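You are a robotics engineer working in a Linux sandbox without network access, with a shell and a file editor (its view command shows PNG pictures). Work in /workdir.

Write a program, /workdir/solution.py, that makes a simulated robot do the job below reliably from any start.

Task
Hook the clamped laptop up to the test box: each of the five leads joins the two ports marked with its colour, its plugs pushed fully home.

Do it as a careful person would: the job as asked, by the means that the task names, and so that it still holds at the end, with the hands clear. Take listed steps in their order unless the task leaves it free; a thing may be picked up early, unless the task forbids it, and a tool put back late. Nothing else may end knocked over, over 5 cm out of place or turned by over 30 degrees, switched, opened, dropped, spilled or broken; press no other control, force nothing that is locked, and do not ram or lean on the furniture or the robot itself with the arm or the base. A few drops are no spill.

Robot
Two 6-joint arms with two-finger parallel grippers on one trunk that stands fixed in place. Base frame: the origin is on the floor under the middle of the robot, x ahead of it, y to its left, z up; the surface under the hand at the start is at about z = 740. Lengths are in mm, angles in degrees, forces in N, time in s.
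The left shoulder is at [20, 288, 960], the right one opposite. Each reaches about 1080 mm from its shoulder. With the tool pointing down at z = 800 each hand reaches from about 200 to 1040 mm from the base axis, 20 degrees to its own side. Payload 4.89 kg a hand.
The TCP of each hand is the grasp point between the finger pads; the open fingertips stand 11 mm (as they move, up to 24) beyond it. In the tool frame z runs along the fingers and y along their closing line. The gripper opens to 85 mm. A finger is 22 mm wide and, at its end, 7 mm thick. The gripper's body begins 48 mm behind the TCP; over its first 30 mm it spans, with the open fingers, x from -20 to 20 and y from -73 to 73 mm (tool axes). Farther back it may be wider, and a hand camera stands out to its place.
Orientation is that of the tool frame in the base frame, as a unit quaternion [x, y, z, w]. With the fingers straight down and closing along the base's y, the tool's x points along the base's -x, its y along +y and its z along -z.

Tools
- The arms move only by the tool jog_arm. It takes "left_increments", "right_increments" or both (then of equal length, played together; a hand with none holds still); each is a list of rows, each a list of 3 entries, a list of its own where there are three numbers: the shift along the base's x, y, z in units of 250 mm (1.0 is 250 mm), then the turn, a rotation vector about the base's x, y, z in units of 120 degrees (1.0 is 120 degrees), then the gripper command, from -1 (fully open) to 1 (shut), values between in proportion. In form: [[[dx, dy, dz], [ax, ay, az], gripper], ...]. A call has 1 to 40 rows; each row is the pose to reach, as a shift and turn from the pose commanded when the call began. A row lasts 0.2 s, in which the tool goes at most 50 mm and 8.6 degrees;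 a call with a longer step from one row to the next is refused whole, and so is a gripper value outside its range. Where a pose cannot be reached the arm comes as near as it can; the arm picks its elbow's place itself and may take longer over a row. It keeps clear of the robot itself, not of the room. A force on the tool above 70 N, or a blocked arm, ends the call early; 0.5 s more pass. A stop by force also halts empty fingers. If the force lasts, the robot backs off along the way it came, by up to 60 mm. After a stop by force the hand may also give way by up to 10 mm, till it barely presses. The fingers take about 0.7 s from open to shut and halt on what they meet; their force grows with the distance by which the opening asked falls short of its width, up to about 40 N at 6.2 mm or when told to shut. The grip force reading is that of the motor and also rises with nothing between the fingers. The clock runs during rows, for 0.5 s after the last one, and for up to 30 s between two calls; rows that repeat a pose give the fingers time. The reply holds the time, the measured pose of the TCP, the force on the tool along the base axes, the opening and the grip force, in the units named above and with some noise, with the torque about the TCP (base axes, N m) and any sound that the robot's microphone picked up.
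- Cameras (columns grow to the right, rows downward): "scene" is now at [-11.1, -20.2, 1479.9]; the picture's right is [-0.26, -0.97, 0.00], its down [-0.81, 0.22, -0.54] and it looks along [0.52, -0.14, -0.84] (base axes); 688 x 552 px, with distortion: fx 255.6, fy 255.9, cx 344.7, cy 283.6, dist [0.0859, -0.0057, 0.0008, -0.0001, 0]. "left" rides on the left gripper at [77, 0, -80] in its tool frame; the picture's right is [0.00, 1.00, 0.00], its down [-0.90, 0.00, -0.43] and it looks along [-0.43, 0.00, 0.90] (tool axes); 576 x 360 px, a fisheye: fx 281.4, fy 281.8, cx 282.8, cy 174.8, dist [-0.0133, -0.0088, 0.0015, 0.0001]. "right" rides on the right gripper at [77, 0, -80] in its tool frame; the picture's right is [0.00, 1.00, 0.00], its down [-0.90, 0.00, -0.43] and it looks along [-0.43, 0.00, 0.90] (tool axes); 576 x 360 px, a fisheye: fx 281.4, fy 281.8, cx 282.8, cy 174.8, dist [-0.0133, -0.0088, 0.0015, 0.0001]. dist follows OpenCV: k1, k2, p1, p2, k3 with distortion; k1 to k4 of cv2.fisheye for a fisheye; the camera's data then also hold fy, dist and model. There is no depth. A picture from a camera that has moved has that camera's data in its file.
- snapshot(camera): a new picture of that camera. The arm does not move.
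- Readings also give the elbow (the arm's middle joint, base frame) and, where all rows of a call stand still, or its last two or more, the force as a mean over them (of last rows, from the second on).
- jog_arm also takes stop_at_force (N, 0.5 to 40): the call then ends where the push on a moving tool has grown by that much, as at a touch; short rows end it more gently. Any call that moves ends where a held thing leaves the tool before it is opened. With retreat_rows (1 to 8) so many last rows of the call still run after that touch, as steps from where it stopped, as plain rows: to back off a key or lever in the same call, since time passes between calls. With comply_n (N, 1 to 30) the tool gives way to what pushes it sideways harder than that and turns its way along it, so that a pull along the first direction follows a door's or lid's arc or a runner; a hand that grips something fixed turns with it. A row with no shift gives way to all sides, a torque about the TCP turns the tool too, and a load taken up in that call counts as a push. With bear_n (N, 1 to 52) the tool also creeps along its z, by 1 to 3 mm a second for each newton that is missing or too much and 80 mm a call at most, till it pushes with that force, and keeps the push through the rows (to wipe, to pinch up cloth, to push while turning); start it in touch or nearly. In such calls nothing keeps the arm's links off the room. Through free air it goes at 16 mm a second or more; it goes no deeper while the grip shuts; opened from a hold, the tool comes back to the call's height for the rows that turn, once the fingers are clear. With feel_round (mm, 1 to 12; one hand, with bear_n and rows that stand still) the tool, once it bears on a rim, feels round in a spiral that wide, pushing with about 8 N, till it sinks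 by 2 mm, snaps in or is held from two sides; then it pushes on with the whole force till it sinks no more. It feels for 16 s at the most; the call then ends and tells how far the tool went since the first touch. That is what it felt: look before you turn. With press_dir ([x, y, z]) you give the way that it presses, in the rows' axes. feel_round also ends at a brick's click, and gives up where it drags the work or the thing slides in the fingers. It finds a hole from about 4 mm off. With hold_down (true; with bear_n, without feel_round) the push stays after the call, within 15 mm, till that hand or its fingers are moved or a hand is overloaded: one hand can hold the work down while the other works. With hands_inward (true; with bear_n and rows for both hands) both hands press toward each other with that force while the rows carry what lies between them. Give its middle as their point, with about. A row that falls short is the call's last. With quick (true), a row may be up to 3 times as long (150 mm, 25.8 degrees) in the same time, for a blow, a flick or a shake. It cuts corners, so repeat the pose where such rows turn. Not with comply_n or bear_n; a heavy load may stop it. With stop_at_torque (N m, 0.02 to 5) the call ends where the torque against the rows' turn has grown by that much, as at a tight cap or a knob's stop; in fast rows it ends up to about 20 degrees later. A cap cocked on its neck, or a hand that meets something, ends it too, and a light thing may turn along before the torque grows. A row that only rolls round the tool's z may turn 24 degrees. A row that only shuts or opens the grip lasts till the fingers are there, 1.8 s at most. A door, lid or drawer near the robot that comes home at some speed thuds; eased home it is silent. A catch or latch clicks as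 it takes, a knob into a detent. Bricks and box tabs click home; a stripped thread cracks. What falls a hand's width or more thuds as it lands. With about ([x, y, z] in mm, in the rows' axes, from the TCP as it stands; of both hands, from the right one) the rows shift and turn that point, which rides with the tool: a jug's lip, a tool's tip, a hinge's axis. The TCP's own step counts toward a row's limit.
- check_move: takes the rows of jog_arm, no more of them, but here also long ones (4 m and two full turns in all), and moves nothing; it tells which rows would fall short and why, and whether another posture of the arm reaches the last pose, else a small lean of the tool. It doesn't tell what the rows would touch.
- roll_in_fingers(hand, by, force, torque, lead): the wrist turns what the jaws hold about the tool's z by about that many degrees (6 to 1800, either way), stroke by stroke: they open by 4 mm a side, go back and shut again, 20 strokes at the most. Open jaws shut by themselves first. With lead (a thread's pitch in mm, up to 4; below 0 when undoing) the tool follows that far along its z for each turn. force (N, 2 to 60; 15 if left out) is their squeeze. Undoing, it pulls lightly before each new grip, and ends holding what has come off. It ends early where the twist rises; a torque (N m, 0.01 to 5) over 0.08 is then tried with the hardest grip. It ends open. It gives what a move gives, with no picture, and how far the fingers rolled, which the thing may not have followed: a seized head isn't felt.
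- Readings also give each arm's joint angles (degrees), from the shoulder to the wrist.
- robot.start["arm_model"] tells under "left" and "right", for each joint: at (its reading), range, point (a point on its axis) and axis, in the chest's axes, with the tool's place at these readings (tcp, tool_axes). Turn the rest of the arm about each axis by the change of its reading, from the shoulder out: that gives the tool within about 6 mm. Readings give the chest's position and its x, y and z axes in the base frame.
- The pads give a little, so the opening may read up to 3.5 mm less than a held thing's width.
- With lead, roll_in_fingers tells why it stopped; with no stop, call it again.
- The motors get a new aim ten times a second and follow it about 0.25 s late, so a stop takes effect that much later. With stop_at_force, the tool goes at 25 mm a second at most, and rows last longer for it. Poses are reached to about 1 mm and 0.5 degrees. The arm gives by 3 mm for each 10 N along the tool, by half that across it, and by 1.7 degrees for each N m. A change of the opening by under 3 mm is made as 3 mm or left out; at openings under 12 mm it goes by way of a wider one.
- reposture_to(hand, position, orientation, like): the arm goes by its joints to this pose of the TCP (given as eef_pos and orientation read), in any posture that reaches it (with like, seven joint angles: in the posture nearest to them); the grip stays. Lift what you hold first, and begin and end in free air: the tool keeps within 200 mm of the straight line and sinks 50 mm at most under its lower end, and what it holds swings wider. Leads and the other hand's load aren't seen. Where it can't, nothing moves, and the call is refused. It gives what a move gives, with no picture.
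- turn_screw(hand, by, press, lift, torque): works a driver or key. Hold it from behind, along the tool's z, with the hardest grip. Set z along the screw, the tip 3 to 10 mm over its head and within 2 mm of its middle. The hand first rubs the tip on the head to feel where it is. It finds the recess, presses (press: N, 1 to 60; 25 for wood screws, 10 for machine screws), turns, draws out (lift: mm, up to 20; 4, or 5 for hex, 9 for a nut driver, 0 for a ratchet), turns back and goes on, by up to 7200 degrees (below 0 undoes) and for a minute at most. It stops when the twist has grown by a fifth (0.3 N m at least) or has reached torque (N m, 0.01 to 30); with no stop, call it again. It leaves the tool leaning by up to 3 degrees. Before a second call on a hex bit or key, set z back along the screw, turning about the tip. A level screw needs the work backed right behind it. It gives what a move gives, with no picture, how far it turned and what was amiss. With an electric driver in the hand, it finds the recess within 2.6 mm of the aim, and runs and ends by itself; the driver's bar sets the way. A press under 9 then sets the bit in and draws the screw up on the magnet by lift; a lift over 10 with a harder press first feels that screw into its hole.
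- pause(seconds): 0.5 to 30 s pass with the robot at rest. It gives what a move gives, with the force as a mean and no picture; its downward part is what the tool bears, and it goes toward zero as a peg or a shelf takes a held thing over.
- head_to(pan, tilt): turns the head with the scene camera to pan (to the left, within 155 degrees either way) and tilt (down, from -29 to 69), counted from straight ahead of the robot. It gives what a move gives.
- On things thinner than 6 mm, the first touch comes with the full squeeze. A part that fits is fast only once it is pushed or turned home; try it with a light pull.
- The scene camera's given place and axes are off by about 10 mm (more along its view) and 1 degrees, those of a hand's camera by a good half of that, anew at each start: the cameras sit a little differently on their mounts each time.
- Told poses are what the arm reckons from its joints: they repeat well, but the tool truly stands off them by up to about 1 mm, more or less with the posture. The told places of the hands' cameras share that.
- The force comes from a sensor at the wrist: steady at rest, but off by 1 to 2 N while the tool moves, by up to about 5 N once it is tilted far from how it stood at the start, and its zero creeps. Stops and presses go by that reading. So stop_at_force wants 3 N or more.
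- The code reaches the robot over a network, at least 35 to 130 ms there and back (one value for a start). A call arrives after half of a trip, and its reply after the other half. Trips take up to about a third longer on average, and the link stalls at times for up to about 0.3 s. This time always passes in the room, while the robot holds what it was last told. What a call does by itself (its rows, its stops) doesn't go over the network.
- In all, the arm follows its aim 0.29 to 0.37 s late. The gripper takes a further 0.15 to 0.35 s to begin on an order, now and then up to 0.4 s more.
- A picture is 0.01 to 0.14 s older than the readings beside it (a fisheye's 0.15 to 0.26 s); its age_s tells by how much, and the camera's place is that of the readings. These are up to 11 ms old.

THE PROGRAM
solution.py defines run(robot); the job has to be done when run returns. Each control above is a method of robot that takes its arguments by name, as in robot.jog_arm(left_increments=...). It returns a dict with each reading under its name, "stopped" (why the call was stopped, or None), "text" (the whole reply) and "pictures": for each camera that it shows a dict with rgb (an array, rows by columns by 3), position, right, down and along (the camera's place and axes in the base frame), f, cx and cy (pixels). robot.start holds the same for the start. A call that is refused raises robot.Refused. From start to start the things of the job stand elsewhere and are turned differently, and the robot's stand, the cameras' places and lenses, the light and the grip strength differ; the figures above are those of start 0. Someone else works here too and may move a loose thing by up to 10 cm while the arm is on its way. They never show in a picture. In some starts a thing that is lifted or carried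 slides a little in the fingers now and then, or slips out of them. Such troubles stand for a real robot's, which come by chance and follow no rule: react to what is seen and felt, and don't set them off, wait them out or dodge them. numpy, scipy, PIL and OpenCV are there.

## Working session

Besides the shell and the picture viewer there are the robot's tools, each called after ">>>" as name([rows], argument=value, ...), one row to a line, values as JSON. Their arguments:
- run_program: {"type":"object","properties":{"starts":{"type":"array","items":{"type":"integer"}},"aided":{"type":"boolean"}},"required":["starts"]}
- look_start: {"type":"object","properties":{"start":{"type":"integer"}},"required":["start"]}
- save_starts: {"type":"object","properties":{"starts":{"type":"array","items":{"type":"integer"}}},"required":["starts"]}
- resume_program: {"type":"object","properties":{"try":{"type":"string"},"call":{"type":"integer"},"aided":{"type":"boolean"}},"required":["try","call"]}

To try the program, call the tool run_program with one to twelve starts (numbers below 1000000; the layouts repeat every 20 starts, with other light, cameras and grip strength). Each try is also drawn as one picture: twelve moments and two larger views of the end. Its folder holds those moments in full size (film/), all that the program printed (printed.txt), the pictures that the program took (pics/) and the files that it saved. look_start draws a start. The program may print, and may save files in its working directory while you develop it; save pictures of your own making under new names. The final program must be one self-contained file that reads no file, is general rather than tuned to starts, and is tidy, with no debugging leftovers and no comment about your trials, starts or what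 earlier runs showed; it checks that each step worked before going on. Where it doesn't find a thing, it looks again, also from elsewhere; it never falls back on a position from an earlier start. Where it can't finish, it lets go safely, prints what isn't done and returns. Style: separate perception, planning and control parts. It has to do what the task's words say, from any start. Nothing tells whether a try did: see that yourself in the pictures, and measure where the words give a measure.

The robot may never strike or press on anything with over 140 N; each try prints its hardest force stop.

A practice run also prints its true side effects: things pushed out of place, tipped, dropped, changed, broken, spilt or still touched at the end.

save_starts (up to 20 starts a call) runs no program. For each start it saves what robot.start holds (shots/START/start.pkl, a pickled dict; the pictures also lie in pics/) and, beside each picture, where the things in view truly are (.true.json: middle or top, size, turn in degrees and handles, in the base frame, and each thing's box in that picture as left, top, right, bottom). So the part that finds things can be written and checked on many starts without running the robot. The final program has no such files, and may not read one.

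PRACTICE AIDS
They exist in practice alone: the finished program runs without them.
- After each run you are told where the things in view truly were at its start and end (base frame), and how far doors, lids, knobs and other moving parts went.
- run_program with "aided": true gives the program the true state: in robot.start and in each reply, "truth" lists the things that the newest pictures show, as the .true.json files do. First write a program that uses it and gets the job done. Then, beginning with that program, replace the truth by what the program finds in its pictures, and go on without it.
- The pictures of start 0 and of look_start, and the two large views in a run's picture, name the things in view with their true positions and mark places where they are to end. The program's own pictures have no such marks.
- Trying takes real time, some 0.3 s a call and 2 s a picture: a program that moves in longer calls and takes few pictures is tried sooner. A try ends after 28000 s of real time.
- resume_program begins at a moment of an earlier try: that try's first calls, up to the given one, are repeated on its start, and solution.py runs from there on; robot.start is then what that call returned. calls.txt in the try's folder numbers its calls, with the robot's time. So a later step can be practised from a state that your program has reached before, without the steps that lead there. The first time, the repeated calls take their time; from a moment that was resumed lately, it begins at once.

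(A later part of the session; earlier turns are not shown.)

View /workdir/tmp/a.png

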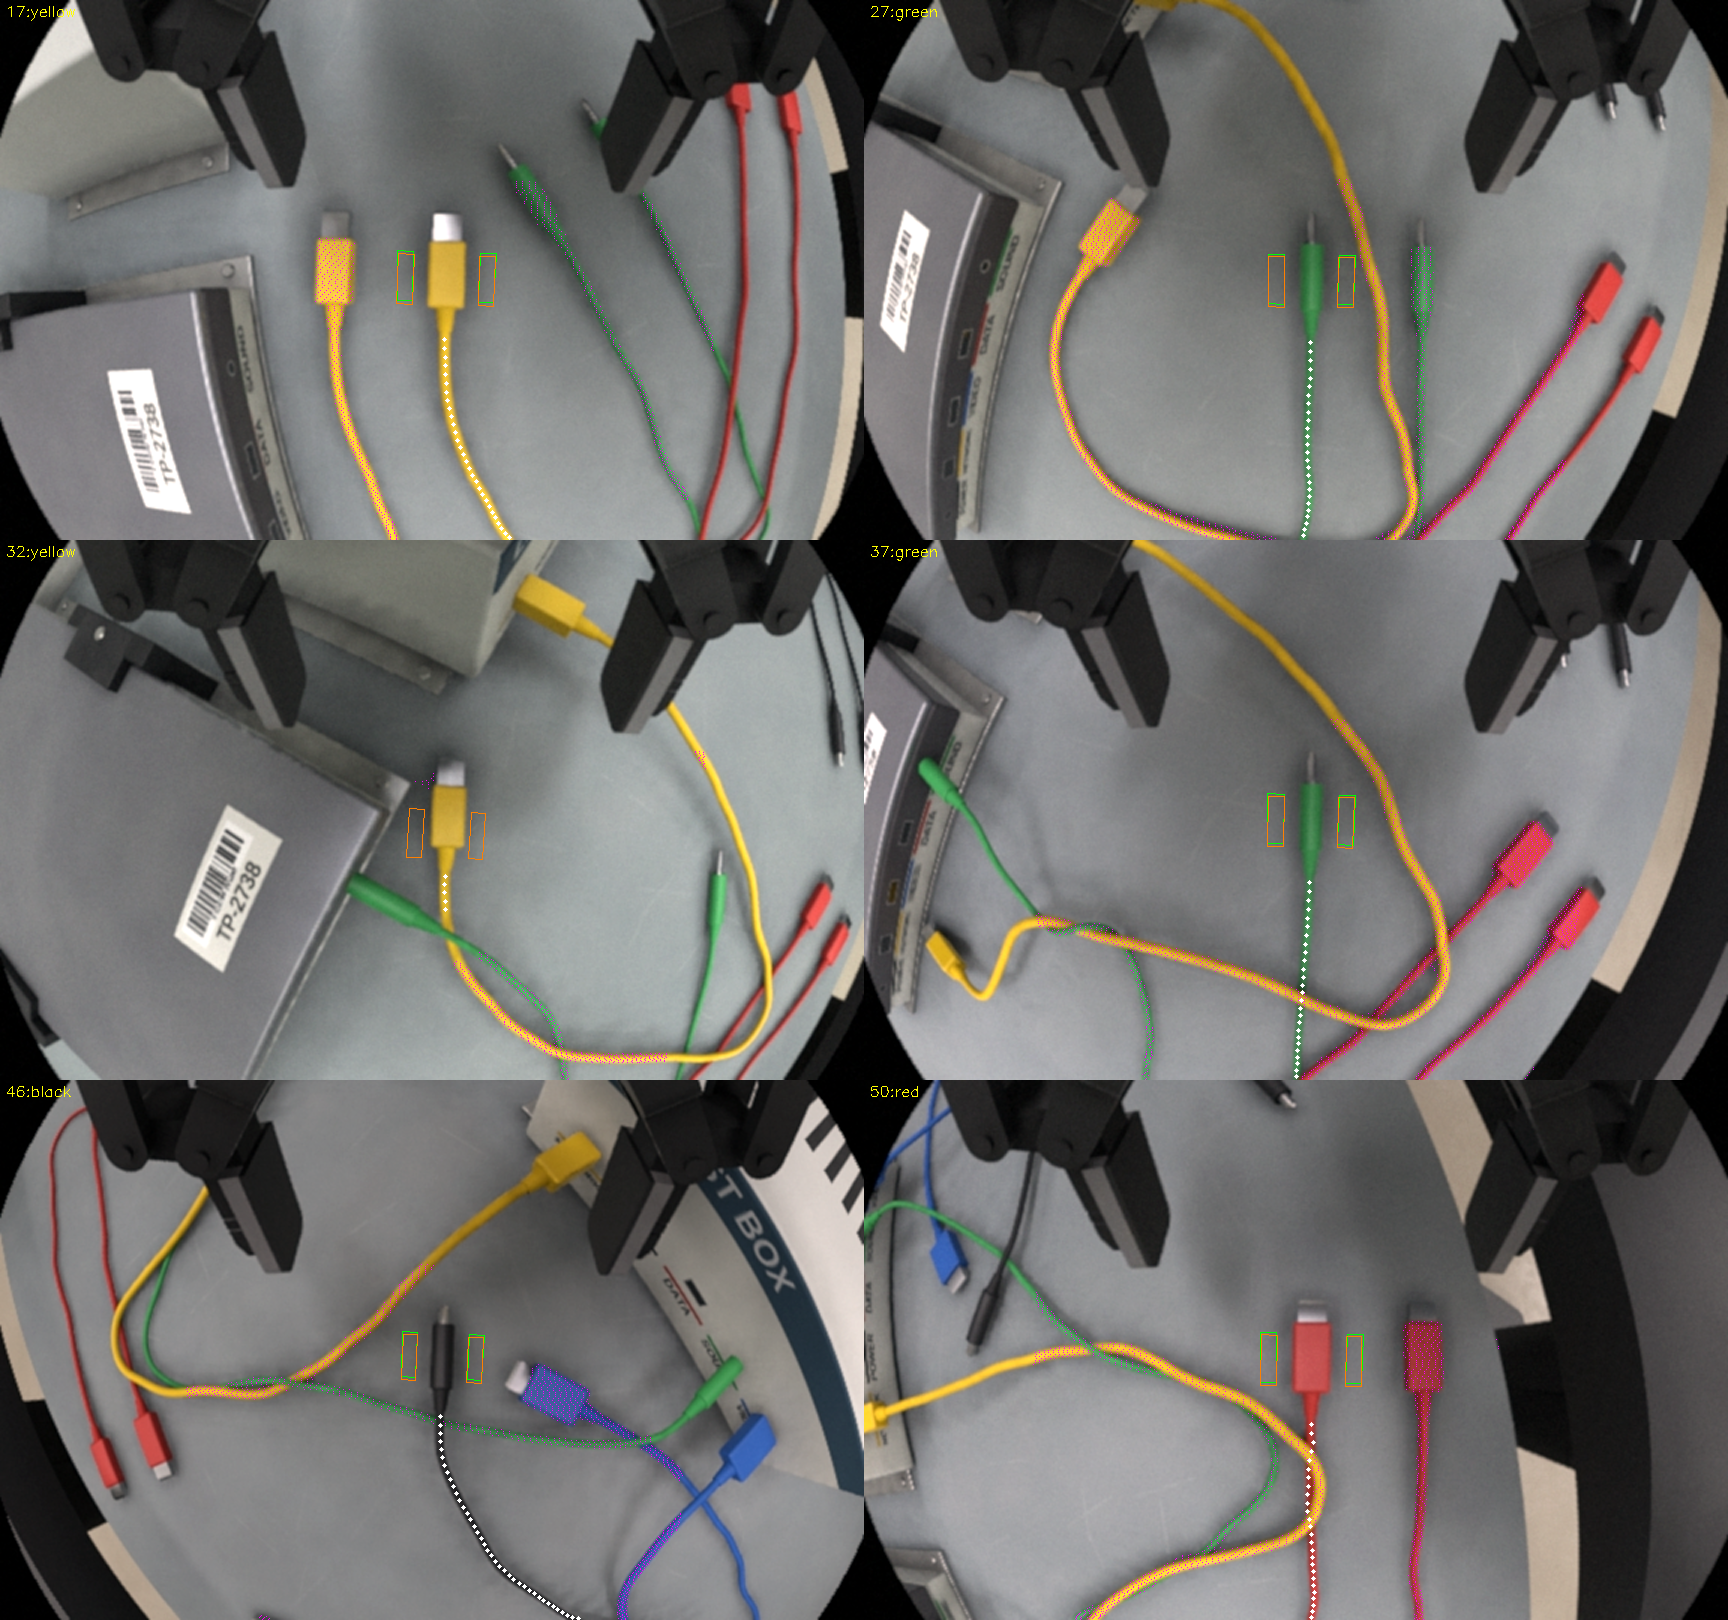

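```bash
cd /workdir && ls && wc -l dev/*.py && cat build.sh && cat dev/p0_head.py
```

```text
__pycache__
build.sh
dev
pics
runs
shots
solution.py
start0
tmp
   63 dev/base0.py
   88 dev/debug.py
   26 dev/geo.py
   16 dev/hooks.py
   37 dev/lib.py
  254 dev/p0_head.py
  304 dev/p1_view.py
  174 dev/p2_plugs.py
  114 dev/p3_table.py
  168 dev/p4_plan.py
  112 dev/p5_control.py
  318 dev/p6_job.py
 1674 total
#!/bin/bash
# build.sh [final | path of a saved view to resume from]
cd /workdir
cat dev/p[0-9]*.py > solution.py
if [ "$1" != final ]; then
  cat dev/debug.py dev/hooks.py >> solution.py
  if [ -n "$1" ]; then python - "$1" >> solution.py <<'P'
import sys,pickle,base64
d=pickle.load(open(sys.argv[1],'rb')); print('# resume at call',d['call'],file=sys.stderr)
d={k:d[k] for k in ('surveys','side','site')}
print("import base64 as _b\nopen('resume.pkl','wb').write(_b.b64decode(%r))\n_RESUME='resume.pkl'"%base64.b64encode(pickle.dumps(d)))
P
  else echo "_RESUME = None" >> solution.py; fi
fi
python -m py_compile solution.py && wc -l solution.py
"""Hook the clamped laptop up to the test box with the five coloured leads.

Perception finds the two rows of ports, calibrates the hand cameras on them and
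fits plug models to pictures. Planning picks the next plug, the hand and the
grasp. Control moves the arms, feels each plug home and checks every step.
Lengths are in mm, angles in degrees and forces in N, in the robot's base frame.
"""
from dataclasses import dataclass, replace
from functools import lru_cache
from itertools import product

import cv2
import numpy as np
from scipy.ndimage import gaussian_filter1d
from scipy.optimize import least_squares, linear_sum_assignment
from scipy.spatial import cKDTree
from scipy.spatial.transform import Rotation
from scipy.special import erf

# =============================================================================
# Geometry and the shapes of the things
# =============================================================================

UP = np.array([0.0, 0.0, 1.0])
FINGERS_DOWN = np.diag([-1.0, 1.0, -1.0])
NOMINAL_TABLE_Z = 740.0
PORT_HEIGHT = 42.0
RELIEF_LENGTH = 10.0
CAMERA_IN_TOOL = np.array([77.0, 0.0, -80.0])
CAMERA_TILT = 25.5
FULL_OPENING = 85.0
PAD_HALF_WIDTH = 11.0
PAD_THICKNESS = 7.0
TABLE_HALF_WIDTH = 560.0

LYING_SPREAD = (4, 4, 1, 4, 3, 8)
HELD_SPREAD = (0.7, 1.5, 0.5, 2, 2, 2)
SLID_SPREAD = (5, 1.5, 5, 2, 15, 2)
SEATED_SPREAD = (6, 0.7, 0.3, 2, 2, 2)

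TRACE_STEP = 4.0

GRASP_LEAN = 13.0
TRAVEL_HEIGHT = 160.0
CARRY_HEIGHT = 75.0
TUG_LIFT = 20.0
TUG_COST = 25.0
LITTER_COST = 2.0
NEAREST_EASY_X = 340.0
SLACK_RADIUS = 430.0
HOME_GAP = 1.2
MAX_PUSH = 52.0
MAX_TURNS = 20
SURVEY_VIEWS = ((210, 30, 22, 0), (210, -30, 22, 0), (160, 0, 25, 20), (160, 0, 25, -20), (190, 0, 38, 0),
                (180, 20, 32, -10), (180, -20, 32, 10))
OVERVIEW_PLACES = ((-85, 0), (-170, 130), (-170, -130))
ENTRY_SHIFTS = ((0, 0), (0, -1.2), (0, 1.2), (1.0, 0), (-1.0, 0), (1.0, -1.5), (-1.0, -1.5), (1.0, 1.5), (-1.0, 1.5))


def turn(axes, *angles):
    """Rotation matrix from intrinsic turns about the named axes."""
    angles = angles if len(angles) > 1 else angles[0]
    return Rotation.from_euler(axes.upper(), angles, degrees=True).as_matrix()


def from_rotvec(vector):
    return Rotation.from_rotvec(vector, degrees=True).as_matrix()


def to_rotvec(matrix):
    return Rotation.from_matrix(matrix).as_rotvec(degrees=True)


def wrap(angle):
    return (angle + 180.0) % 360.0 - 180.0


def direction(heading):
    return np.array([np.cos(np.radians(heading)), np.sin(np.radians(heading)), 0.0])


def box_corners(xs, ys, zs):
    return np.array(list(product(xs, ys, zs)), float)


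class Pose:
    """A frame: its origin p and its axes as the columns of R."""

    def __init__(self, p=(0.0, 0.0, 0.0), R=np.eye(3)):
        self.p, self.R = np.array(p, float), np.array(R, float)

    def __matmul__(self, other):
        return Pose(self.apply(other.p), self.R @ other.R)

    def apply(self, points):
        return np.asarray(points, float) @ self.R.T + self.p

    def local(self, points):
        return (np.asarray(points, float) - self.p) @ self.R

    def inverse(self):
        return Pose(-self.p @ self.R, self.R.T)

    def shifted(self, vector):
        return Pose(self.p + vector, self.R)

    def nudged(self, step):
        """This frame after a shift and a turn, both in its own axes."""
        return self @ Pose(step[:3], from_rotvec(step[3:]))

    def offset_to(self, other):
        """The step for which nudged() gives the other frame."""
        return np.r_[self.local(other.p), to_rotvec(self.R.T @ other.R)]

    @property
    def heading(self):
        return np.degrees(np.arctan2(self.R[1, 0], self.R[0, 0]))

    def levelled(self, z):
        """The level frame with the same heading at the height z."""
        return Pose([*self.p[:2], z], turn("z", self.heading))


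@dataclass(frozen=True)
class Lead:
    """A kind of lead. A plug's frame sits on the front of its body, x toward the tip."""
    name: str
    rgb: tuple
    is_round: bool
    length: float
    width: float
    height: float
    tip_length: float
    hole: tuple
    cable: float
    relief: tuple


LEADS = (
    Lead("yellow", (0.90, 0.72, 0.10), False, 27.6, 15.0, 12.4, 13.0, (12.9, 9.2), 5.4, (8.7, 6.0)),
    Lead("blue", (0.13, 0.33, 0.78), False, 29.8, 20.0, 10.5, 9.0, (15.2, 5.7), 5.0, (8.5, 5.9)),
    Lead("red", (0.78, 0.15, 0.15), False, 29.6, 16.0, 8.5, 9.0, (13.2, 5.7), 4.2, (7.8, 5.2)),
    Lead("green", (0.15, 0.60, 0.25), True, 28.0, 9.4, 9.4, 14.0, (4.7, 4.7), 3.6, (7.8, 4.3)),
    Lead("black", (0.10, 0.10, 0.10), True, 29.8, 10.9, 10.9, 9.5, (6.7, 6.7), 4.0, (8.1, 5.1)),
)
BLACK = LEADS[-1]


@dataclass(frozen=True)
class Device:
    """The laptop or the box. Its frame sits on the middle port, x into the device.

    The looks are rectangles (y from, y to, other axis from, to, grey) painted in turn:
    top_look along x on its top, front_look by height over the table on its front.
    """
    name: str
    width: float
    depth: float
    height: float
    pitch: float
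    bar_height: float
    top_look: tuple
    front_look: tuple


LAPTOP = Device(
    "laptop", 212.0, 320.0, 58.0, 38.0, 29.0,
    top_look=((-140, 140, -18, 250, 0.5), (-106, 106, 0, 250, 0.45), (-106, 106, -18, -2, 0.22),
              (-82, -20, 27, 54, 0.95), (92, 122, 135, 190, 0.2), (-122, -92, 135, 190, 0.2)),
    front_look=((-102, 102, 14, 40, 1.0), (-102, 102, 33, 40, 0.45)))
BOX = Device(
    "box", 226.0, 150.0, 107.0, 40.0, 31.0,
    top_look=((-140, 140, -36, 175, 0.55), (-113, 113, 0, 150, 1.0), (-113, 113, -18, 0, 0.25))
    + tuple((y - 2.5, y + 2.5, 50, 120, 0.2) for y in range(-73, 68, 14)),
    front_look=((-108, 108, 14, 52, 1.0),)
    + tuple((y - 4, y + 4, 39, 45, 0.2) for y in range(-80, 81, 40)))
DEVICES = (LAPTOP, BOX)


def port_offsets(device):
    """The five ports in the device's frame, from left to right."""
    return np.array([[0.0, (2 - i) * device.pitch, 0.0] for i in range(5)])


def finger_reach(opening):
    """How far the fingertips stand beyond the TCP."""
    return np.interp(opening, [0, 20, 36, 50, 65, 85], [24.0, 23.8, 22.6, 20.8, 17.6, 11.0])


def hand_boxes(opening):
    """Boxes (x range, y range, z range) in the tool frame that enclose the hand."""
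    half, tip = opening / 2, finger_reach(opening)
    knuckle = 64.0 + 9.0 * opening / FULL_OPENING
    elbow = min(half + 32.0, knuckle)
    finger = [((-11, 11), (half, half + PAD_THICKNESS), (tip - 38, tip)),
              ((-11, 11), (half + PAD_THICKNESS, half + 13), (tip - 40, tip - 8)),
              ((-15, 15), (half * 0.7, half + 17), (tip - 52, tip - 36)),
              ((-18, 18), (half * 0.5, elbow), (-45, tip - 44)),
              ((-20, 20), (0, (elbow + knuckle) / 2 + 3), (-60, -45)),
              ((-20, 20), (0, knuckle), (-100, -60))]
    mirrored = [(xs, (-ys[1], -ys[0]), zs) for xs, ys, zs in finger]
    body = [((-40, 40), (-40, 40), (-200, -98)), ((-58, -30), (-19, 19), (-123, -82)),
            ((62, 100), (-16, 16), (-118, -82))]
    return finger + mirrored + body


@lru_cache(maxsize=None)
def hand_points(opening):
    """Points along the edges of the hand's boxes, in the tool frame."""
    points = []
    for ranges in hand_boxes(opening):
        for axis, (low, high) in enumerate(ranges):
            steps = list(ranges)
            steps[axis] = np.linspace(low, high, 2 + int((high - low) / 12))
            points.append(box_corners(*steps))
    return np.vstack(points)


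@dataclass
class Block:
    """An obstacle: a box given by its ranges along a frame's axes."""
    frame: Pose
    ranges: tuple

    def distance(self, points):
        """Of each point from the box; below zero inside it."""
        low, high = np.array(self.ranges, float).T
        beyond = np.abs(self.frame.local(points) - (low + high) / 2) - (high - low) / 2
        return np.linalg.norm(np.maximum(beyond, 0), axis=-1) + np.minimum(beyond.max(-1), 0)

    def hides(self, eye, points, margin=1.5):
        """Whether the box lies on the line of sight from the eye to each point."""
        low, high = np.array(self.ranges, float).T
        start = self.frame.local(eye)
        run = self.frame.local(points) - start + 1e-9
        first, second = (low - margin - start) / run, (high + margin - start) / run
        enter, leave = np.minimum(first, second).max(-1), np.maximum(first, second).min(-1)
        return (enter < leave) & (enter < 1) & (leave > 0)


def device_blocks(device, frame):
    """The device's case, its foot plate and the clamps or screws at its sides."""
    half, floor = device.width / 2, -PORT_HEIGHT
    return [Block(frame, ((0, device.depth), (-half, half), (floor, floor + device.height))),
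            Block(frame, ((0, device.depth), (-half - 15, half + 15), (floor, floor + 5))),
            Block(frame, ((120, device.depth), (-half - 20, half + 20), (floor, floor + 75)))]


def seated_block(lead, port):
    """A plug in its port, with the stiff first stretch of its cable."""
    half = np.array([lead.width, lead.height]) / 2
    return Block(port, ((-lead.length - 25, 0), (-half[0], half[0]), (-half[1] - 2, half[1])))
```

```bash
cd /workdir && cat dev/p1_view.py dev/p2_plugs.py
```

```text
# =============================================================================
# Perception
# =============================================================================

class View:
    """A picture with its camera. mount corrects the told place of the camera."""

    def __init__(self, picture, mount=np.zeros(6), tool=None, opening=None):
        self.picture, self.tool, self.opening = picture, tool, opening
        u, _, vt = np.linalg.svd(np.array([picture[k] for k in ("right", "down", "along")]).T)
        self.pose = Pose(picture["position"], u @ vt).nudged(mount)
        self.focal = np.array([picture["f"], picture.get("fy", picture["f"])])
        self.centre = np.array([picture["cx"], picture["cy"]])
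        self.size = np.array(picture["rgb"].shape[1::-1])
        self._cache = {}

    def project(self, points):
        q = self.pose.local(points)
        k = self.picture.get("dist", np.zeros(5))
        if self.picture.get("model") == "fisheye":
            radius = np.hypot(q[..., 0], q[..., 1]) + 1e-9
            angle = np.arctan2(radius, q[..., 2])
            bent = angle * np.polyval([k[3], k[2], k[1], k[0], 1.0], angle ** 2)
            flat = q[..., :2] * (bent / radius)[..., None]
        else:
            x, y = (q[..., i] / np.maximum(q[..., 2], 1.0) for i in (0, 1))
            r2 = x * x + y * y
            gain = np.polyval([k[4], k[1], k[0], 1.0], np.minimum(r2, 4.0))
            flat = np.stack([x * gain + 2 * k[2] * x * y + k[3] * (r2 + 2 * x * x),
                             y * gain + 2 * k[3] * x * y + k[2] * (r2 + 2 * y * y)], -1)
        return flat * self.focal + self.centre

    def sample(self, image, points):
        """Values of a picture-sized image at a grid of points in the room."""
        return read_pixels(image, self.project(points))

    def _cached(self, key, make):
        if key not in self._cache:
            self._cache[key] = make()
        return self._cache[key]

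    @property
    def rgb(self):
        """The picture scaled so that its typical grey is (1, 1, 1)."""
        def balance():
            rgb = self.picture["rgb"].astype(np.float32)
            pixels = rgb[::3, ::3].reshape(-1, 3)
            high, low = pixels.max(1), pixels.min(1)
            grey = (high > 0.45 * np.percentile(high, 85)) & (low > 0.6 * high)
            return rgb / np.maximum(np.median(pixels[grey] if grey.any() else pixels, 0), 1.0)
        return self._cached("rgb", balance)

    @property
    def grey(self):
        return self._cached("grey", lambda: self.rgb.mean(2))

    @property
    def clear(self):
        """1 where the picture shows the room, 0 on the hand and outside the lens's circle."""
        def outline():
            rows, cols = np.indices(self.size[::-1])
            mask = np.ones(rows.shape, np.uint8)
            if self.tool is not None:
                mask[np.hypot(cols - self.centre[0], rows - self.centre[1]) > 278] = 0
                for ranges in hand_boxes(self.opening)[:12]:
                    steps = [np.linspace(low, high, 3) for low, high in ranges]
                    pixels = self.project(self.tool.apply(box_corners(*steps)))
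                    cv2.fillConvexPoly(mask, cv2.convexHull(np.round(pixels).astype(np.int32)), 0)
            return mask.astype(np.float32)
        return self._cached("clear", outline)

    def tint(self, lead):
        """How much of the lead's colour each pixel holds; it mixes linearly across an edge."""
        def measure():
            r, g, b = np.moveaxis(self.rgb, 2, 0)
            return {"yellow": lambda: np.minimum(r, g) - b - 0.6 * np.abs(r - 1.25 * g),
                    "red": lambda: r - np.maximum(g, b) - 1.5 * np.abs(g - b),
                    "green": lambda: g - np.maximum(r, b),
                    "blue": lambda: b - np.maximum(r, g),
                    "black": lambda: -np.maximum(np.maximum(r, g), b)}[lead.name]()
        return self._cached(("tint", lead.name), measure)

    def likeness(self, lead):
        """From 0 to 1: how surely each pixel shows the lead, whatever the shade."""
        def measure():
            bright = self.rgb.max(2)
            if lead is not BLACK:
                return np.clip((self.tint(lead) / (bright + 0.25) - 0.07) / 0.13, 0, 1)
            disc = cv2.getStructuringElement(cv2.MORPH_ELLIPSE, (45, 45))
            greyest = cv2.GaussianBlur(np.minimum(self.rgb.min(2), 1.3), (0, 0), 1.0)
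            ground = cv2.morphologyEx(greyest, cv2.MORPH_CLOSE, disc)
            return np.clip((0.72 - bright / (ground + 0.02)) / 0.22, 0, 1)
        return self._cached(("likeness", lead.name), measure)


def read_pixels(image, pixels):
    pixels = np.clip(pixels, -10, 5000).astype(np.float32)
    return cv2.remap(image, pixels[..., 0], pixels[..., 1], cv2.INTER_LINEAR)


def plane_grid(pose, xs, ys):
    """Points of a frame's xy plane: rows run along xs, columns along ys."""
    x, y = np.meshgrid(xs, ys, indexing="ij")
    return pose.apply(np.stack([x, y, np.zeros_like(x)], -1))


def paint(rectangles, step):
    """Draws rectangles over the first one. Returns the image and its row and column values."""
    y0, y1, a0, a1, _ = rectangles[0]
    rows, cols = np.arange(a0, a1, step / 3), np.arange(y0, y1, step / 3)
    image = np.zeros((len(rows), len(cols)), np.float32)
    for y0, y1, a0, a1, grey in rectangles:
        image[np.ix_((rows >= a0) & (rows < a1), (cols >= y0) & (cols < y1))] = grey
    return cv2.GaussianBlur(image, (0, 0), 2.5)[::3, ::3], rows[::3], cols[::3]


def best_match(image, template):
    _, score, _, (col, row) = cv2.minMaxLoc(cv2.matchTemplate(image, template, cv2.TM_CCOEFF_NORMED))
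    return score, row, col


# ---- The devices and their ports --------------------------------------------

def find_device(view, device):
    """Rough frame of a device from its top in a scene picture, or None."""
    step = 3.0
    template, rows, cols = paint(device.top_look, step)
    xs, ys = np.arange(300, 1150, step), np.arange(-750, 750, step)
    best_score, best = 0.5, None
    for yaw in range(-24, 25, 3):
        plane = Pose([0, 0, NOMINAL_TABLE_Z + device.height], turn("z", yaw))
        score, row, col = best_match(view.sample(view.grey, plane_grid(plane, xs, ys)), template)
        if score > best_score:
            front = [xs[row] - rows[0], ys[col] - cols[0], PORT_HEIGHT - device.height]
            best_score, best = score, plane @ Pose(front)
    return best


def front_plane(frame):
    """The frame whose x runs up a device's front from the table, y along it."""
    return frame @ Pose([0, 0, -PORT_HEIGHT], turn("y", -90))


def align_front(view, device, guess, reach):
    """Frame under which a device's front fits this one hand picture, or None."""
    step, bar = 0.8, device.bar_height
    labels = []
    for y in port_offsets(device)[:, 1]:
        half = device.pitch / 2 - 2.5
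        labels += [(y - half, y + half, bar - 1.3, bar + 1.3, 0.3),
                   (y - 13, y + 13, bar - 8.5, bar - 3, 0.6)]
    template, rows, cols = paint(device.front_look + tuple(labels), step)
    heights = np.arange(rows[0] - reach, rows[-1] + reach, step)
    ys = np.arange(cols[0] - reach, cols[-1] + reach, step)
    darkest = view.rgb.min(2)

    def attempt(frame):
        image = view.sample(darkest, plane_grid(front_plane(frame), heights, ys))
        score, row, col = best_match(image, template)
        return score, frame @ Pose([0, ys[col] - cols[0], heights[row] - rows[0]])

    score, frame = attempt(guess)
    for size in (4.0, 2.0, 1.0, 0.5):
        for _ in range(4):
            steps = [sign * size * np.eye(6)[axis] * scale
                     for axis, scale in ((0, 2.5), (5, 1.0), (3, 0.3)) for sign in (-1, 1)]
            new_score, new_frame = max((attempt(frame.nudged(s)) for s in steps), key=lambda t: t[0])
            if new_score <= score:
                break
            score, frame = new_score, new_frame
    return frame if score > 0.6 else None


def bar_mismatch(view, device, frame):
    """For each port and lead, how unlike the lead's colour the port's mark is."""
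    wanted = np.log(np.array([lead.rgb for lead in LEADS]) + 0.25)
    costs = []
    for y in port_offsets(device)[:, 1]:
        grid = plane_grid(front_plane(frame), device.bar_height + np.arange(-1.5, 1.6, 0.5),
                          y + np.arange(-12, 13.0))
        strips = view.sample(view.rgb, grid).mean(1)
        shade = np.log(strips[np.argmin(strips.min(1))] + 0.05)
        hue_error = (shade - shade.mean()) - 0.6 * (wanted - wanted.mean(1, keepdims=True))
        costs.append((hue_error ** 2).sum(1))
    return np.array(costs)


def hole_cover(u, v, size, is_round, blur):
    """Share of a blurred hole at the places u, v from its middle."""
    if is_round:
        radius = np.hypot(u, v) + 1e-6
        sigma = np.hypot(blur[0] * u, blur[1] * v) / radius + 1e-6
        return 0.5 + 0.5 * erf((size[0] / 2 - radius) / sigma / np.sqrt(2))
    across, upward = (erf((s / 2 - a) / b / np.sqrt(2)) + erf((s / 2 + a) / b / np.sqrt(2))
                      for a, s, b in zip((u, v), size, blur))
    return across * upward / 4


def hole_patch(lead, margin):
    """A grid over a port's hole and the face around it, in the port's frame."""
    wide, high = np.array(lead.hole) / 2 + [margin, 0.7 * margin]
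    u, v = np.meshgrid(np.linspace(-wide, wide, int(5 * wide)), np.linspace(-high, high, int(5 * high)))
    return np.stack([np.zeros_like(u), u, v], -1)


def measure_hole(view, port, lead, reach=3.0, margin=3.5):
    """The port's frame shifted to where the picture shows its framed hole, or None."""
    size, patch = np.array(lead.hole), hole_patch(lead, margin)
    u, v = patch[..., 1], patch[..., 2]
    pixels = view.project(port.apply([[0, 0, 0], [0, 1, 0], [0, 0, 1]]))
    blur = np.linalg.norm(np.linalg.inv((pixels[1:] - pixels[0]).T), axis=1)
    basis = np.stack([np.ones_like(u), u, v, hole_cover(u, v, size, lead.is_round, blur),
                      hole_cover(u, v, size + 1.4, lead.is_round, blur)], -1).reshape(-1, 5)
    inverse = np.linalg.pinv(basis)

    def misfit(shift):
        values = view.sample(view.grey, port.apply(patch + [0, *shift])).ravel()
        weights = inverse @ values
        left = basis @ weights - values
        trend = basis[:, :3] @ np.linalg.lstsq(basis[:, :3], values, rcond=None)[0] - values
        return left @ left / (trend @ trend + 1e-9) + (weights[3] > 0)

    steps = np.linspace(-reach, reach, 7)
    shift = np.array(min(product(steps, 0.8 * steps), key=misfit))
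    for step in (0.5, 0.3, 0.2):
        for axis in np.eye(2) * step:
            before, here, after = misfit(shift - axis), misfit(shift), misfit(shift + axis)
            bend = max(before + after - 2 * here, 1e-9)
            shift = shift + axis * np.clip((before - after) / (2 * bend), -1.5, 1.5)
    return port @ Pose([0, *shift]) if misfit(shift) < 0.35 else None


class Survey:
    """What one hand has measured of the ports, together with its camera's mount."""

    def __init__(self, frames):
        self.frames = dict(frames)
        self.guesses = dict(frames)
        self.mount = np.zeros(6)
        self.mismatch = {device: np.zeros((5, 5)) for device in DEVICES}
        self.sightings = []
        self.error = np.inf

    def order(self, device):
        """The leads that belong in the device's ports, from left to right."""
        return [LEADS[i] for i in linear_sum_assignment(self.mismatch[device])[1]]

    def port(self, device, lead):
        return self.frames[device] @ Pose(port_offsets(device)[self.order(device).index(lead)])

    @property
    def table_z(self):
        return np.mean([frame.p[2] for frame in self.frames.values()]) - PORT_HEIGHT

    def seen(self, device):
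        return sum(sighting[0] is device for sighting in self.sightings)

    def add(self, view, device):
        """Takes in a picture of a device's front. Returns whether it showed the ports."""
        frame = align_front(view, device, self.frames[device], 14 if self.seen(device) else 40)
        if frame is None:
            return False
        self.mismatch[device] += bar_mismatch(view, device, frame)
        offsets, pixels = [], []
        for offset, lead in zip(port_offsets(device), self.order(device)):
            port = frame @ Pose(offset)
            in_sight = view.sample(view.clear, port.apply(hole_patch(lead, 6.0))).min() == 1
            hole = measure_hole(view, port, lead) if in_sight else None
            if hole:
                offsets.append(offset)
                pixels.append(view.project(hole.p))
        if len(offsets) < 3:
            return False
        self.sightings.append((device, view.picture, np.array(offsets), np.array(pixels)))
        self._adjust()
        return True

    def _adjust(self):
        """Fits the mount and both devices to all sightings."""
        def unpack(x):
            return {device: self.guesses[device].nudged([*x[i:i + 3], 0, 0, x[i + 3]])
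                    for device, i in zip(DEVICES, (6, 10))}

        def pixel_errors(x):
            frames = unpack(x)
            return np.concatenate([(View(picture, x[:6]).project(frames[device].apply(offsets)) - pixels).ravel()
                                   for device, picture, offsets, pixels in self.sightings])

        spread = np.array([5, 5, 5, 0.8, 0.8, 0.8] + [40, 40, 4, 8] * 2)
        x = least_squares(lambda x: np.r_[pixel_errors(x), 0.3 * x / spread], np.zeros(14)).x
        x = least_squares(lambda x: np.r_[pixel_errors(x), 0.3 * x / spread], x, loss="cauchy", f_scale=0.5).x
        self.mount, self.frames = x[:6], unpack(x)
        self.error = np.median(np.abs(pixel_errors(x)))


def find_table_edge(view, frame):
    """Distance from the ports' plane to the table's near edge, from a scene picture."""
    distances = np.arange(150, 600, 2.0)
    plane = frame @ Pose([0, 0, -PORT_HEIGHT])
    profile = np.median(view.sample(view.grey, plane_grid(plane, -distances, np.arange(-200, 200, 4.0))), 1)
    dark = np.flatnonzero(profile < 0.62 * np.median(profile[:40]))
    return distances[dark[0]] if len(dark) else distances[-1]


# ---- Plugs -------------------------------------------------------------------

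def ring(x, diameter, count=20):
    angles = np.linspace(0, 2 * np.pi, count, endpoint=False)
    return np.c_[np.full(count, x), np.cos(angles) * diameter / 2, np.sin(angles) * diameter / 2]


def plug_parts(lead):
    """Corner points of the convex parts of a plug: body, strain relief, start of the cable."""
    if lead.is_round:
        body = np.vstack([ring(0, lead.width - 1.2), ring(-0.6, lead.width),
                          ring(0.6 - lead.length, lead.width), ring(-lead.length, lead.width - 1.2)])
    else:
        half = np.array([lead.length, lead.width, lead.height]) / 2
        signs = box_corners((-1, 1), (-1, 1), (-1, 1))
        body = np.vstack([signs * (half - 0.7 * (1 - axis)) for axis in np.eye(3)]) - [half[0], 0, 0]
    end = -lead.length - RELIEF_LENGTH
    return (body, np.vstack([ring(-lead.length, lead.relief[0], 12), ring(end, lead.relief[1], 12)]),
            np.vstack([ring(end + 1, lead.cable + 1, 8), ring(end - 12, lead.cable + 3, 8)]))


def plug_outline(view, lead, pose):
    """Points of the plug on its outline in a picture, with the outline's outward normals."""
    parts = plug_parts(lead)
    pixels = [view.project(pose.apply(part)).astype(np.float32) for part in parts]
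    orders = [cv2.convexHull(p, returnPoints=False).ravel() for p in pixels]
    points, normals = [], []
    for i in (0, 1):
        ends, corners = pixels[i][orders[i]], parts[i][orders[i]]
        ends, corners = np.vstack([ends, ends[:1]]), np.vstack([corners, corners[:1]])
        sides = np.diff(ends, axis=0)
        run = np.r_[0, np.cumsum(np.linalg.norm(sides, axis=1))]
        for at in np.arange(0.7, run[-1], 1.5):
            k = np.searchsorted(run, at) - 1
            share = (at - run[k]) / (run[k + 1] - run[k])
            pixel = ends[k] + share * sides[k]
            if all(cv2.pointPolygonTest(pixels[j][orders[j]], (float(pixel[0]), float(pixel[1])), True) < -1.5
                   for j in range(3) if j != i):
                normal = np.array([sides[k, 1], -sides[k, 0]]) / (run[k + 1] - run[k])
                points.append(corners[k] + share * (corners[k + 1] - corners[k]))
                normals.append(normal * np.sign(normal @ (pixel - ends.mean(0))))
    return np.reshape(points, (-1, 3)), np.reshape(normals, (-1, 2))


def find_edges(view, lead, pixels, normals, reach):
    """How far along each normal the plug's colour ends, and how sure that is (0 to 1)."""
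    step = 0.5
    along = np.arange(-reach - 3, reach + 3.1, step)
    lines = pixels[:, None] + along[None, :, None] * normals[:, None]
    tint, like = (read_pixels(image, lines) for image in (view.tint(lead), view.likeness(lead)))
    fall = -gaussian_filter1d(tint, 1.2, axis=1, order=1, mode="nearest") / step
    inner, outer = np.roll(like, 4, 1), np.roll(like, -5, 1)
    if lead is BLACK:
        sure = np.clip(fall / 0.07, 0, 1) * np.clip(1.6 + 2.0 * np.roll(tint, 4, 1), 0, 1)
        sure *= read_pixels(view.clear, lines + 1.5 * normals[:, None]) > 0.5
    else:
        sure = np.clip(fall / 0.04, 0, 1) * np.clip(inner * (1.25 - outer), 0, 1)
    peak = (fall >= np.roll(fall, 1, 1)) & (fall > np.roll(fall, -1, 1)) & (np.abs(along) <= reach)
    merit = peak * sure * np.sqrt(np.maximum(fall, 0)) / (1 + (along / reach) ** 2)
    rows, best = np.arange(len(pixels)), np.clip(merit.argmax(1), 1, len(along) - 2)
    before, here, after = (fall[rows, best + k] for k in (-1, 0, 1))
    offsets = along[best] + step * (after - before) / np.maximum(2 * (2 * here - before - after), 1e-9)
    inside = np.all((pixels > 4) & (pixels < view.size - 5), axis=1)
    return np.clip(offsets, -reach, reach), sure[rows, best] * (merit[rows, best] > 0) * inside


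@dataclass
class Fit:
    """A plug's pose, and the share of its outline that the pictures bear out."""
    pose: Pose
    support: float


def outline_errors(view, lead, pose, reach):
    """For each outline point: how it follows the pose's six axes, its error, and how sure that is.

    A seventh column stands for the shade next to the pads, which pulls an edge inward.
    """
    points, normals = plug_outline(view, lead, pose)
    if len(points) < 8:
        return np.zeros((30, 7)), np.zeros(30), np.zeros(30)
    pixels = view.project(pose.apply(points))
    offsets, sure = find_edges(view, lead, pixels, normals, reach)
    shaded = read_pixels(view.clear, (pixels + 2.5 * normals)[None])[0] < 0.5
    slopes = [((view.project(pose.nudged(0.1 * axis).apply(points)) - pixels) * normals).sum(1) / 0.1
              for axis in np.eye(6)]
    keep = ~shaded if lead is BLACK and shaded.mean() < 0.9 else np.ones_like(shaded)
    return np.column_stack([*slopes, -1.0 * shaded])[keep], offsets[keep], sure[keep]


def fit_plug(views, lead, start, spread, reach=6.0, prior=None):
    """Fits the plug's outline to pictures. spread: how far it may lie from the prior, per axis."""
    pose, prior, support = start, prior or start, 0.0
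    stiffness = np.r_[spread, 0.6] ** -2.0
    for span in (reach, reach, 0.7 * reach, 0.5 * reach, 2.5, 2.0, 1.8, 1.8):
        errors = [outline_errors(view, lead, pose, max(span, 1.8)) for view in views]
        slopes, offsets, sure = (np.concatenate(column) for column in zip(*errors))
        scale, step = max(0.4 * span, 0.5), np.zeros(7)
        for _ in range(4):
            weight = sure / (1 + ((offsets - slopes @ step) / scale) ** 2) / (3.0 * scale) ** 2
            step = np.linalg.solve(slopes.T @ (slopes * weight[:, None]) + np.diag(stiffness),
                                   slopes.T @ (weight * offsets) + np.r_[pose.offset_to(prior), 0.6] * stiffness)
        pose = pose.nudged(step[:6])
        support = np.mean((sure > 0.3) & (np.abs(offsets - slopes @ step) < 0.9))
    return Fit(pose, support)


def lying_pose(lead, x, y, heading, table_z, roll=0.0):
    """Frame of a plug that lies on the table with the middle of its body at x, y."""
    sine, cosine = abs(np.sin(np.radians(roll))), abs(np.cos(np.radians(roll)))
    height = lead.height if lead.is_round else lead.height * cosine + lead.width * sine
    return Pose([x, y, table_z + height / 2], turn("zx", heading, roll)) @ Pose([lead.length / 2, 0, 0])


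def body_middle(lead, pose):
    return pose.apply([-lead.length / 2, 0, 0])


def plug_kernels(lead, heading, step):
    """Averaging kernels over a lying plug: body, cable's start, left and right flank, tip."""
    axis = np.arange(-round(36 / step), round(36 / step) + 1) * step
    x, y = np.meshgrid(axis, axis, indexing="ij")
    ahead, side = direction(heading), direction(heading + 90)
    a, s = x * ahead[0] + y * ahead[1], x * side[0] + y * side[1]
    half, wide = lead.length / 2, lead.width / 2

    def strip(a0, a1, s0, s1):
        weight = (np.clip(np.minimum(a - a0, a1 - a) / step + 0.5, 0, 1)
                  * np.clip(np.minimum(s - s0, s1 - s) / step + 0.5, 0, 1))
        return (weight / weight.sum()).astype(np.float32)

    return (strip(1 - half, half - 1, 0.5 - wide, wide - 0.5), strip(-half - 17, -half - 3, -1.8, 1.8),
            strip(-half - 15, half, wide + 2.5, wide + 6.5), strip(-half - 15, half, -wide - 6.5, -wide - 2.5),
            strip(half + 3.5, half + 17, -4, 4))


def spot_plugs(view, lead, plane, xs, ys, allowed=None):
    """Likely lying plugs in a patch of the table, best first, as (score, x, y, heading)."""
    grid = plane_grid(plane.shifted(0.65 * lead.height * UP), xs, ys)
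    step = xs[1] - xs[0]
    clear = view.sample(view.clear, grid)
    like = view.sample(view.likeness(lead), grid) * clear
    others = np.max([view.sample(view.likeness(other), grid) for other in LEADS
                     if other is not lead and other is not BLACK], 0)
    filled = np.maximum(like, 0.7 * others * cv2.dilate(like, np.ones((int(9 / step) | 1,) * 2)))
    solid = cv2.blur(filled, (int(8 / step) | 1,) * 2) > 0.6
    if allowed is not None:
        solid &= allowed(grid)
    found = []
    pad = round(36 / step)
    like, filled = np.pad(like, pad), np.pad(filled, pad)
    hidden = np.pad(1 - clear, pad, constant_values=1)
    rows, cols = np.nonzero(solid)
    if not len(rows):
        return found
    windows = [np.lib.stride_tricks.sliding_window_view(image, (2 * pad + 1,) * 2)[rows, cols].reshape(len(rows), -1)
               for image in (filled, np.maximum(like, 0.5 * hidden))]
    headings = np.arange(0, 360, 6)
    kernels = np.array([plug_kernels(lead, h, step) for h in headings]).reshape(len(headings), 5, -1)
    body, cable = (windows[0] @ kernels[:, k].T for k in (0, 1))
    left, right, tip = (windows[1] @ kernels[:, k].T for k in (2, 3, 4))
    scores = body - 0.4 * (1 - cable) - 0.6 * np.minimum(left, right) - 0.2 * np.maximum(left, right) - 0.8 * tip
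    best, angle = scores.max(1), headings[scores.argmax(1)]
    for k in np.argsort(-best):
        x, y = grid[rows[k], cols[k], :2]
        if best[k] < 0.45 or len(found) == 5:
            break
        heading = wrap(angle[k] + plane.heading)
        apart = [np.abs(turn("z", -h)[:2, :2] @ [x - fx, y - fy]) for _, fx, fy, h in found]
        if all(gap[0] > lead.length * 0.8 or gap[1] > lead.width * 0.8 for gap in apart):
            found.append((best[k], x, y, heading))
    return found
```

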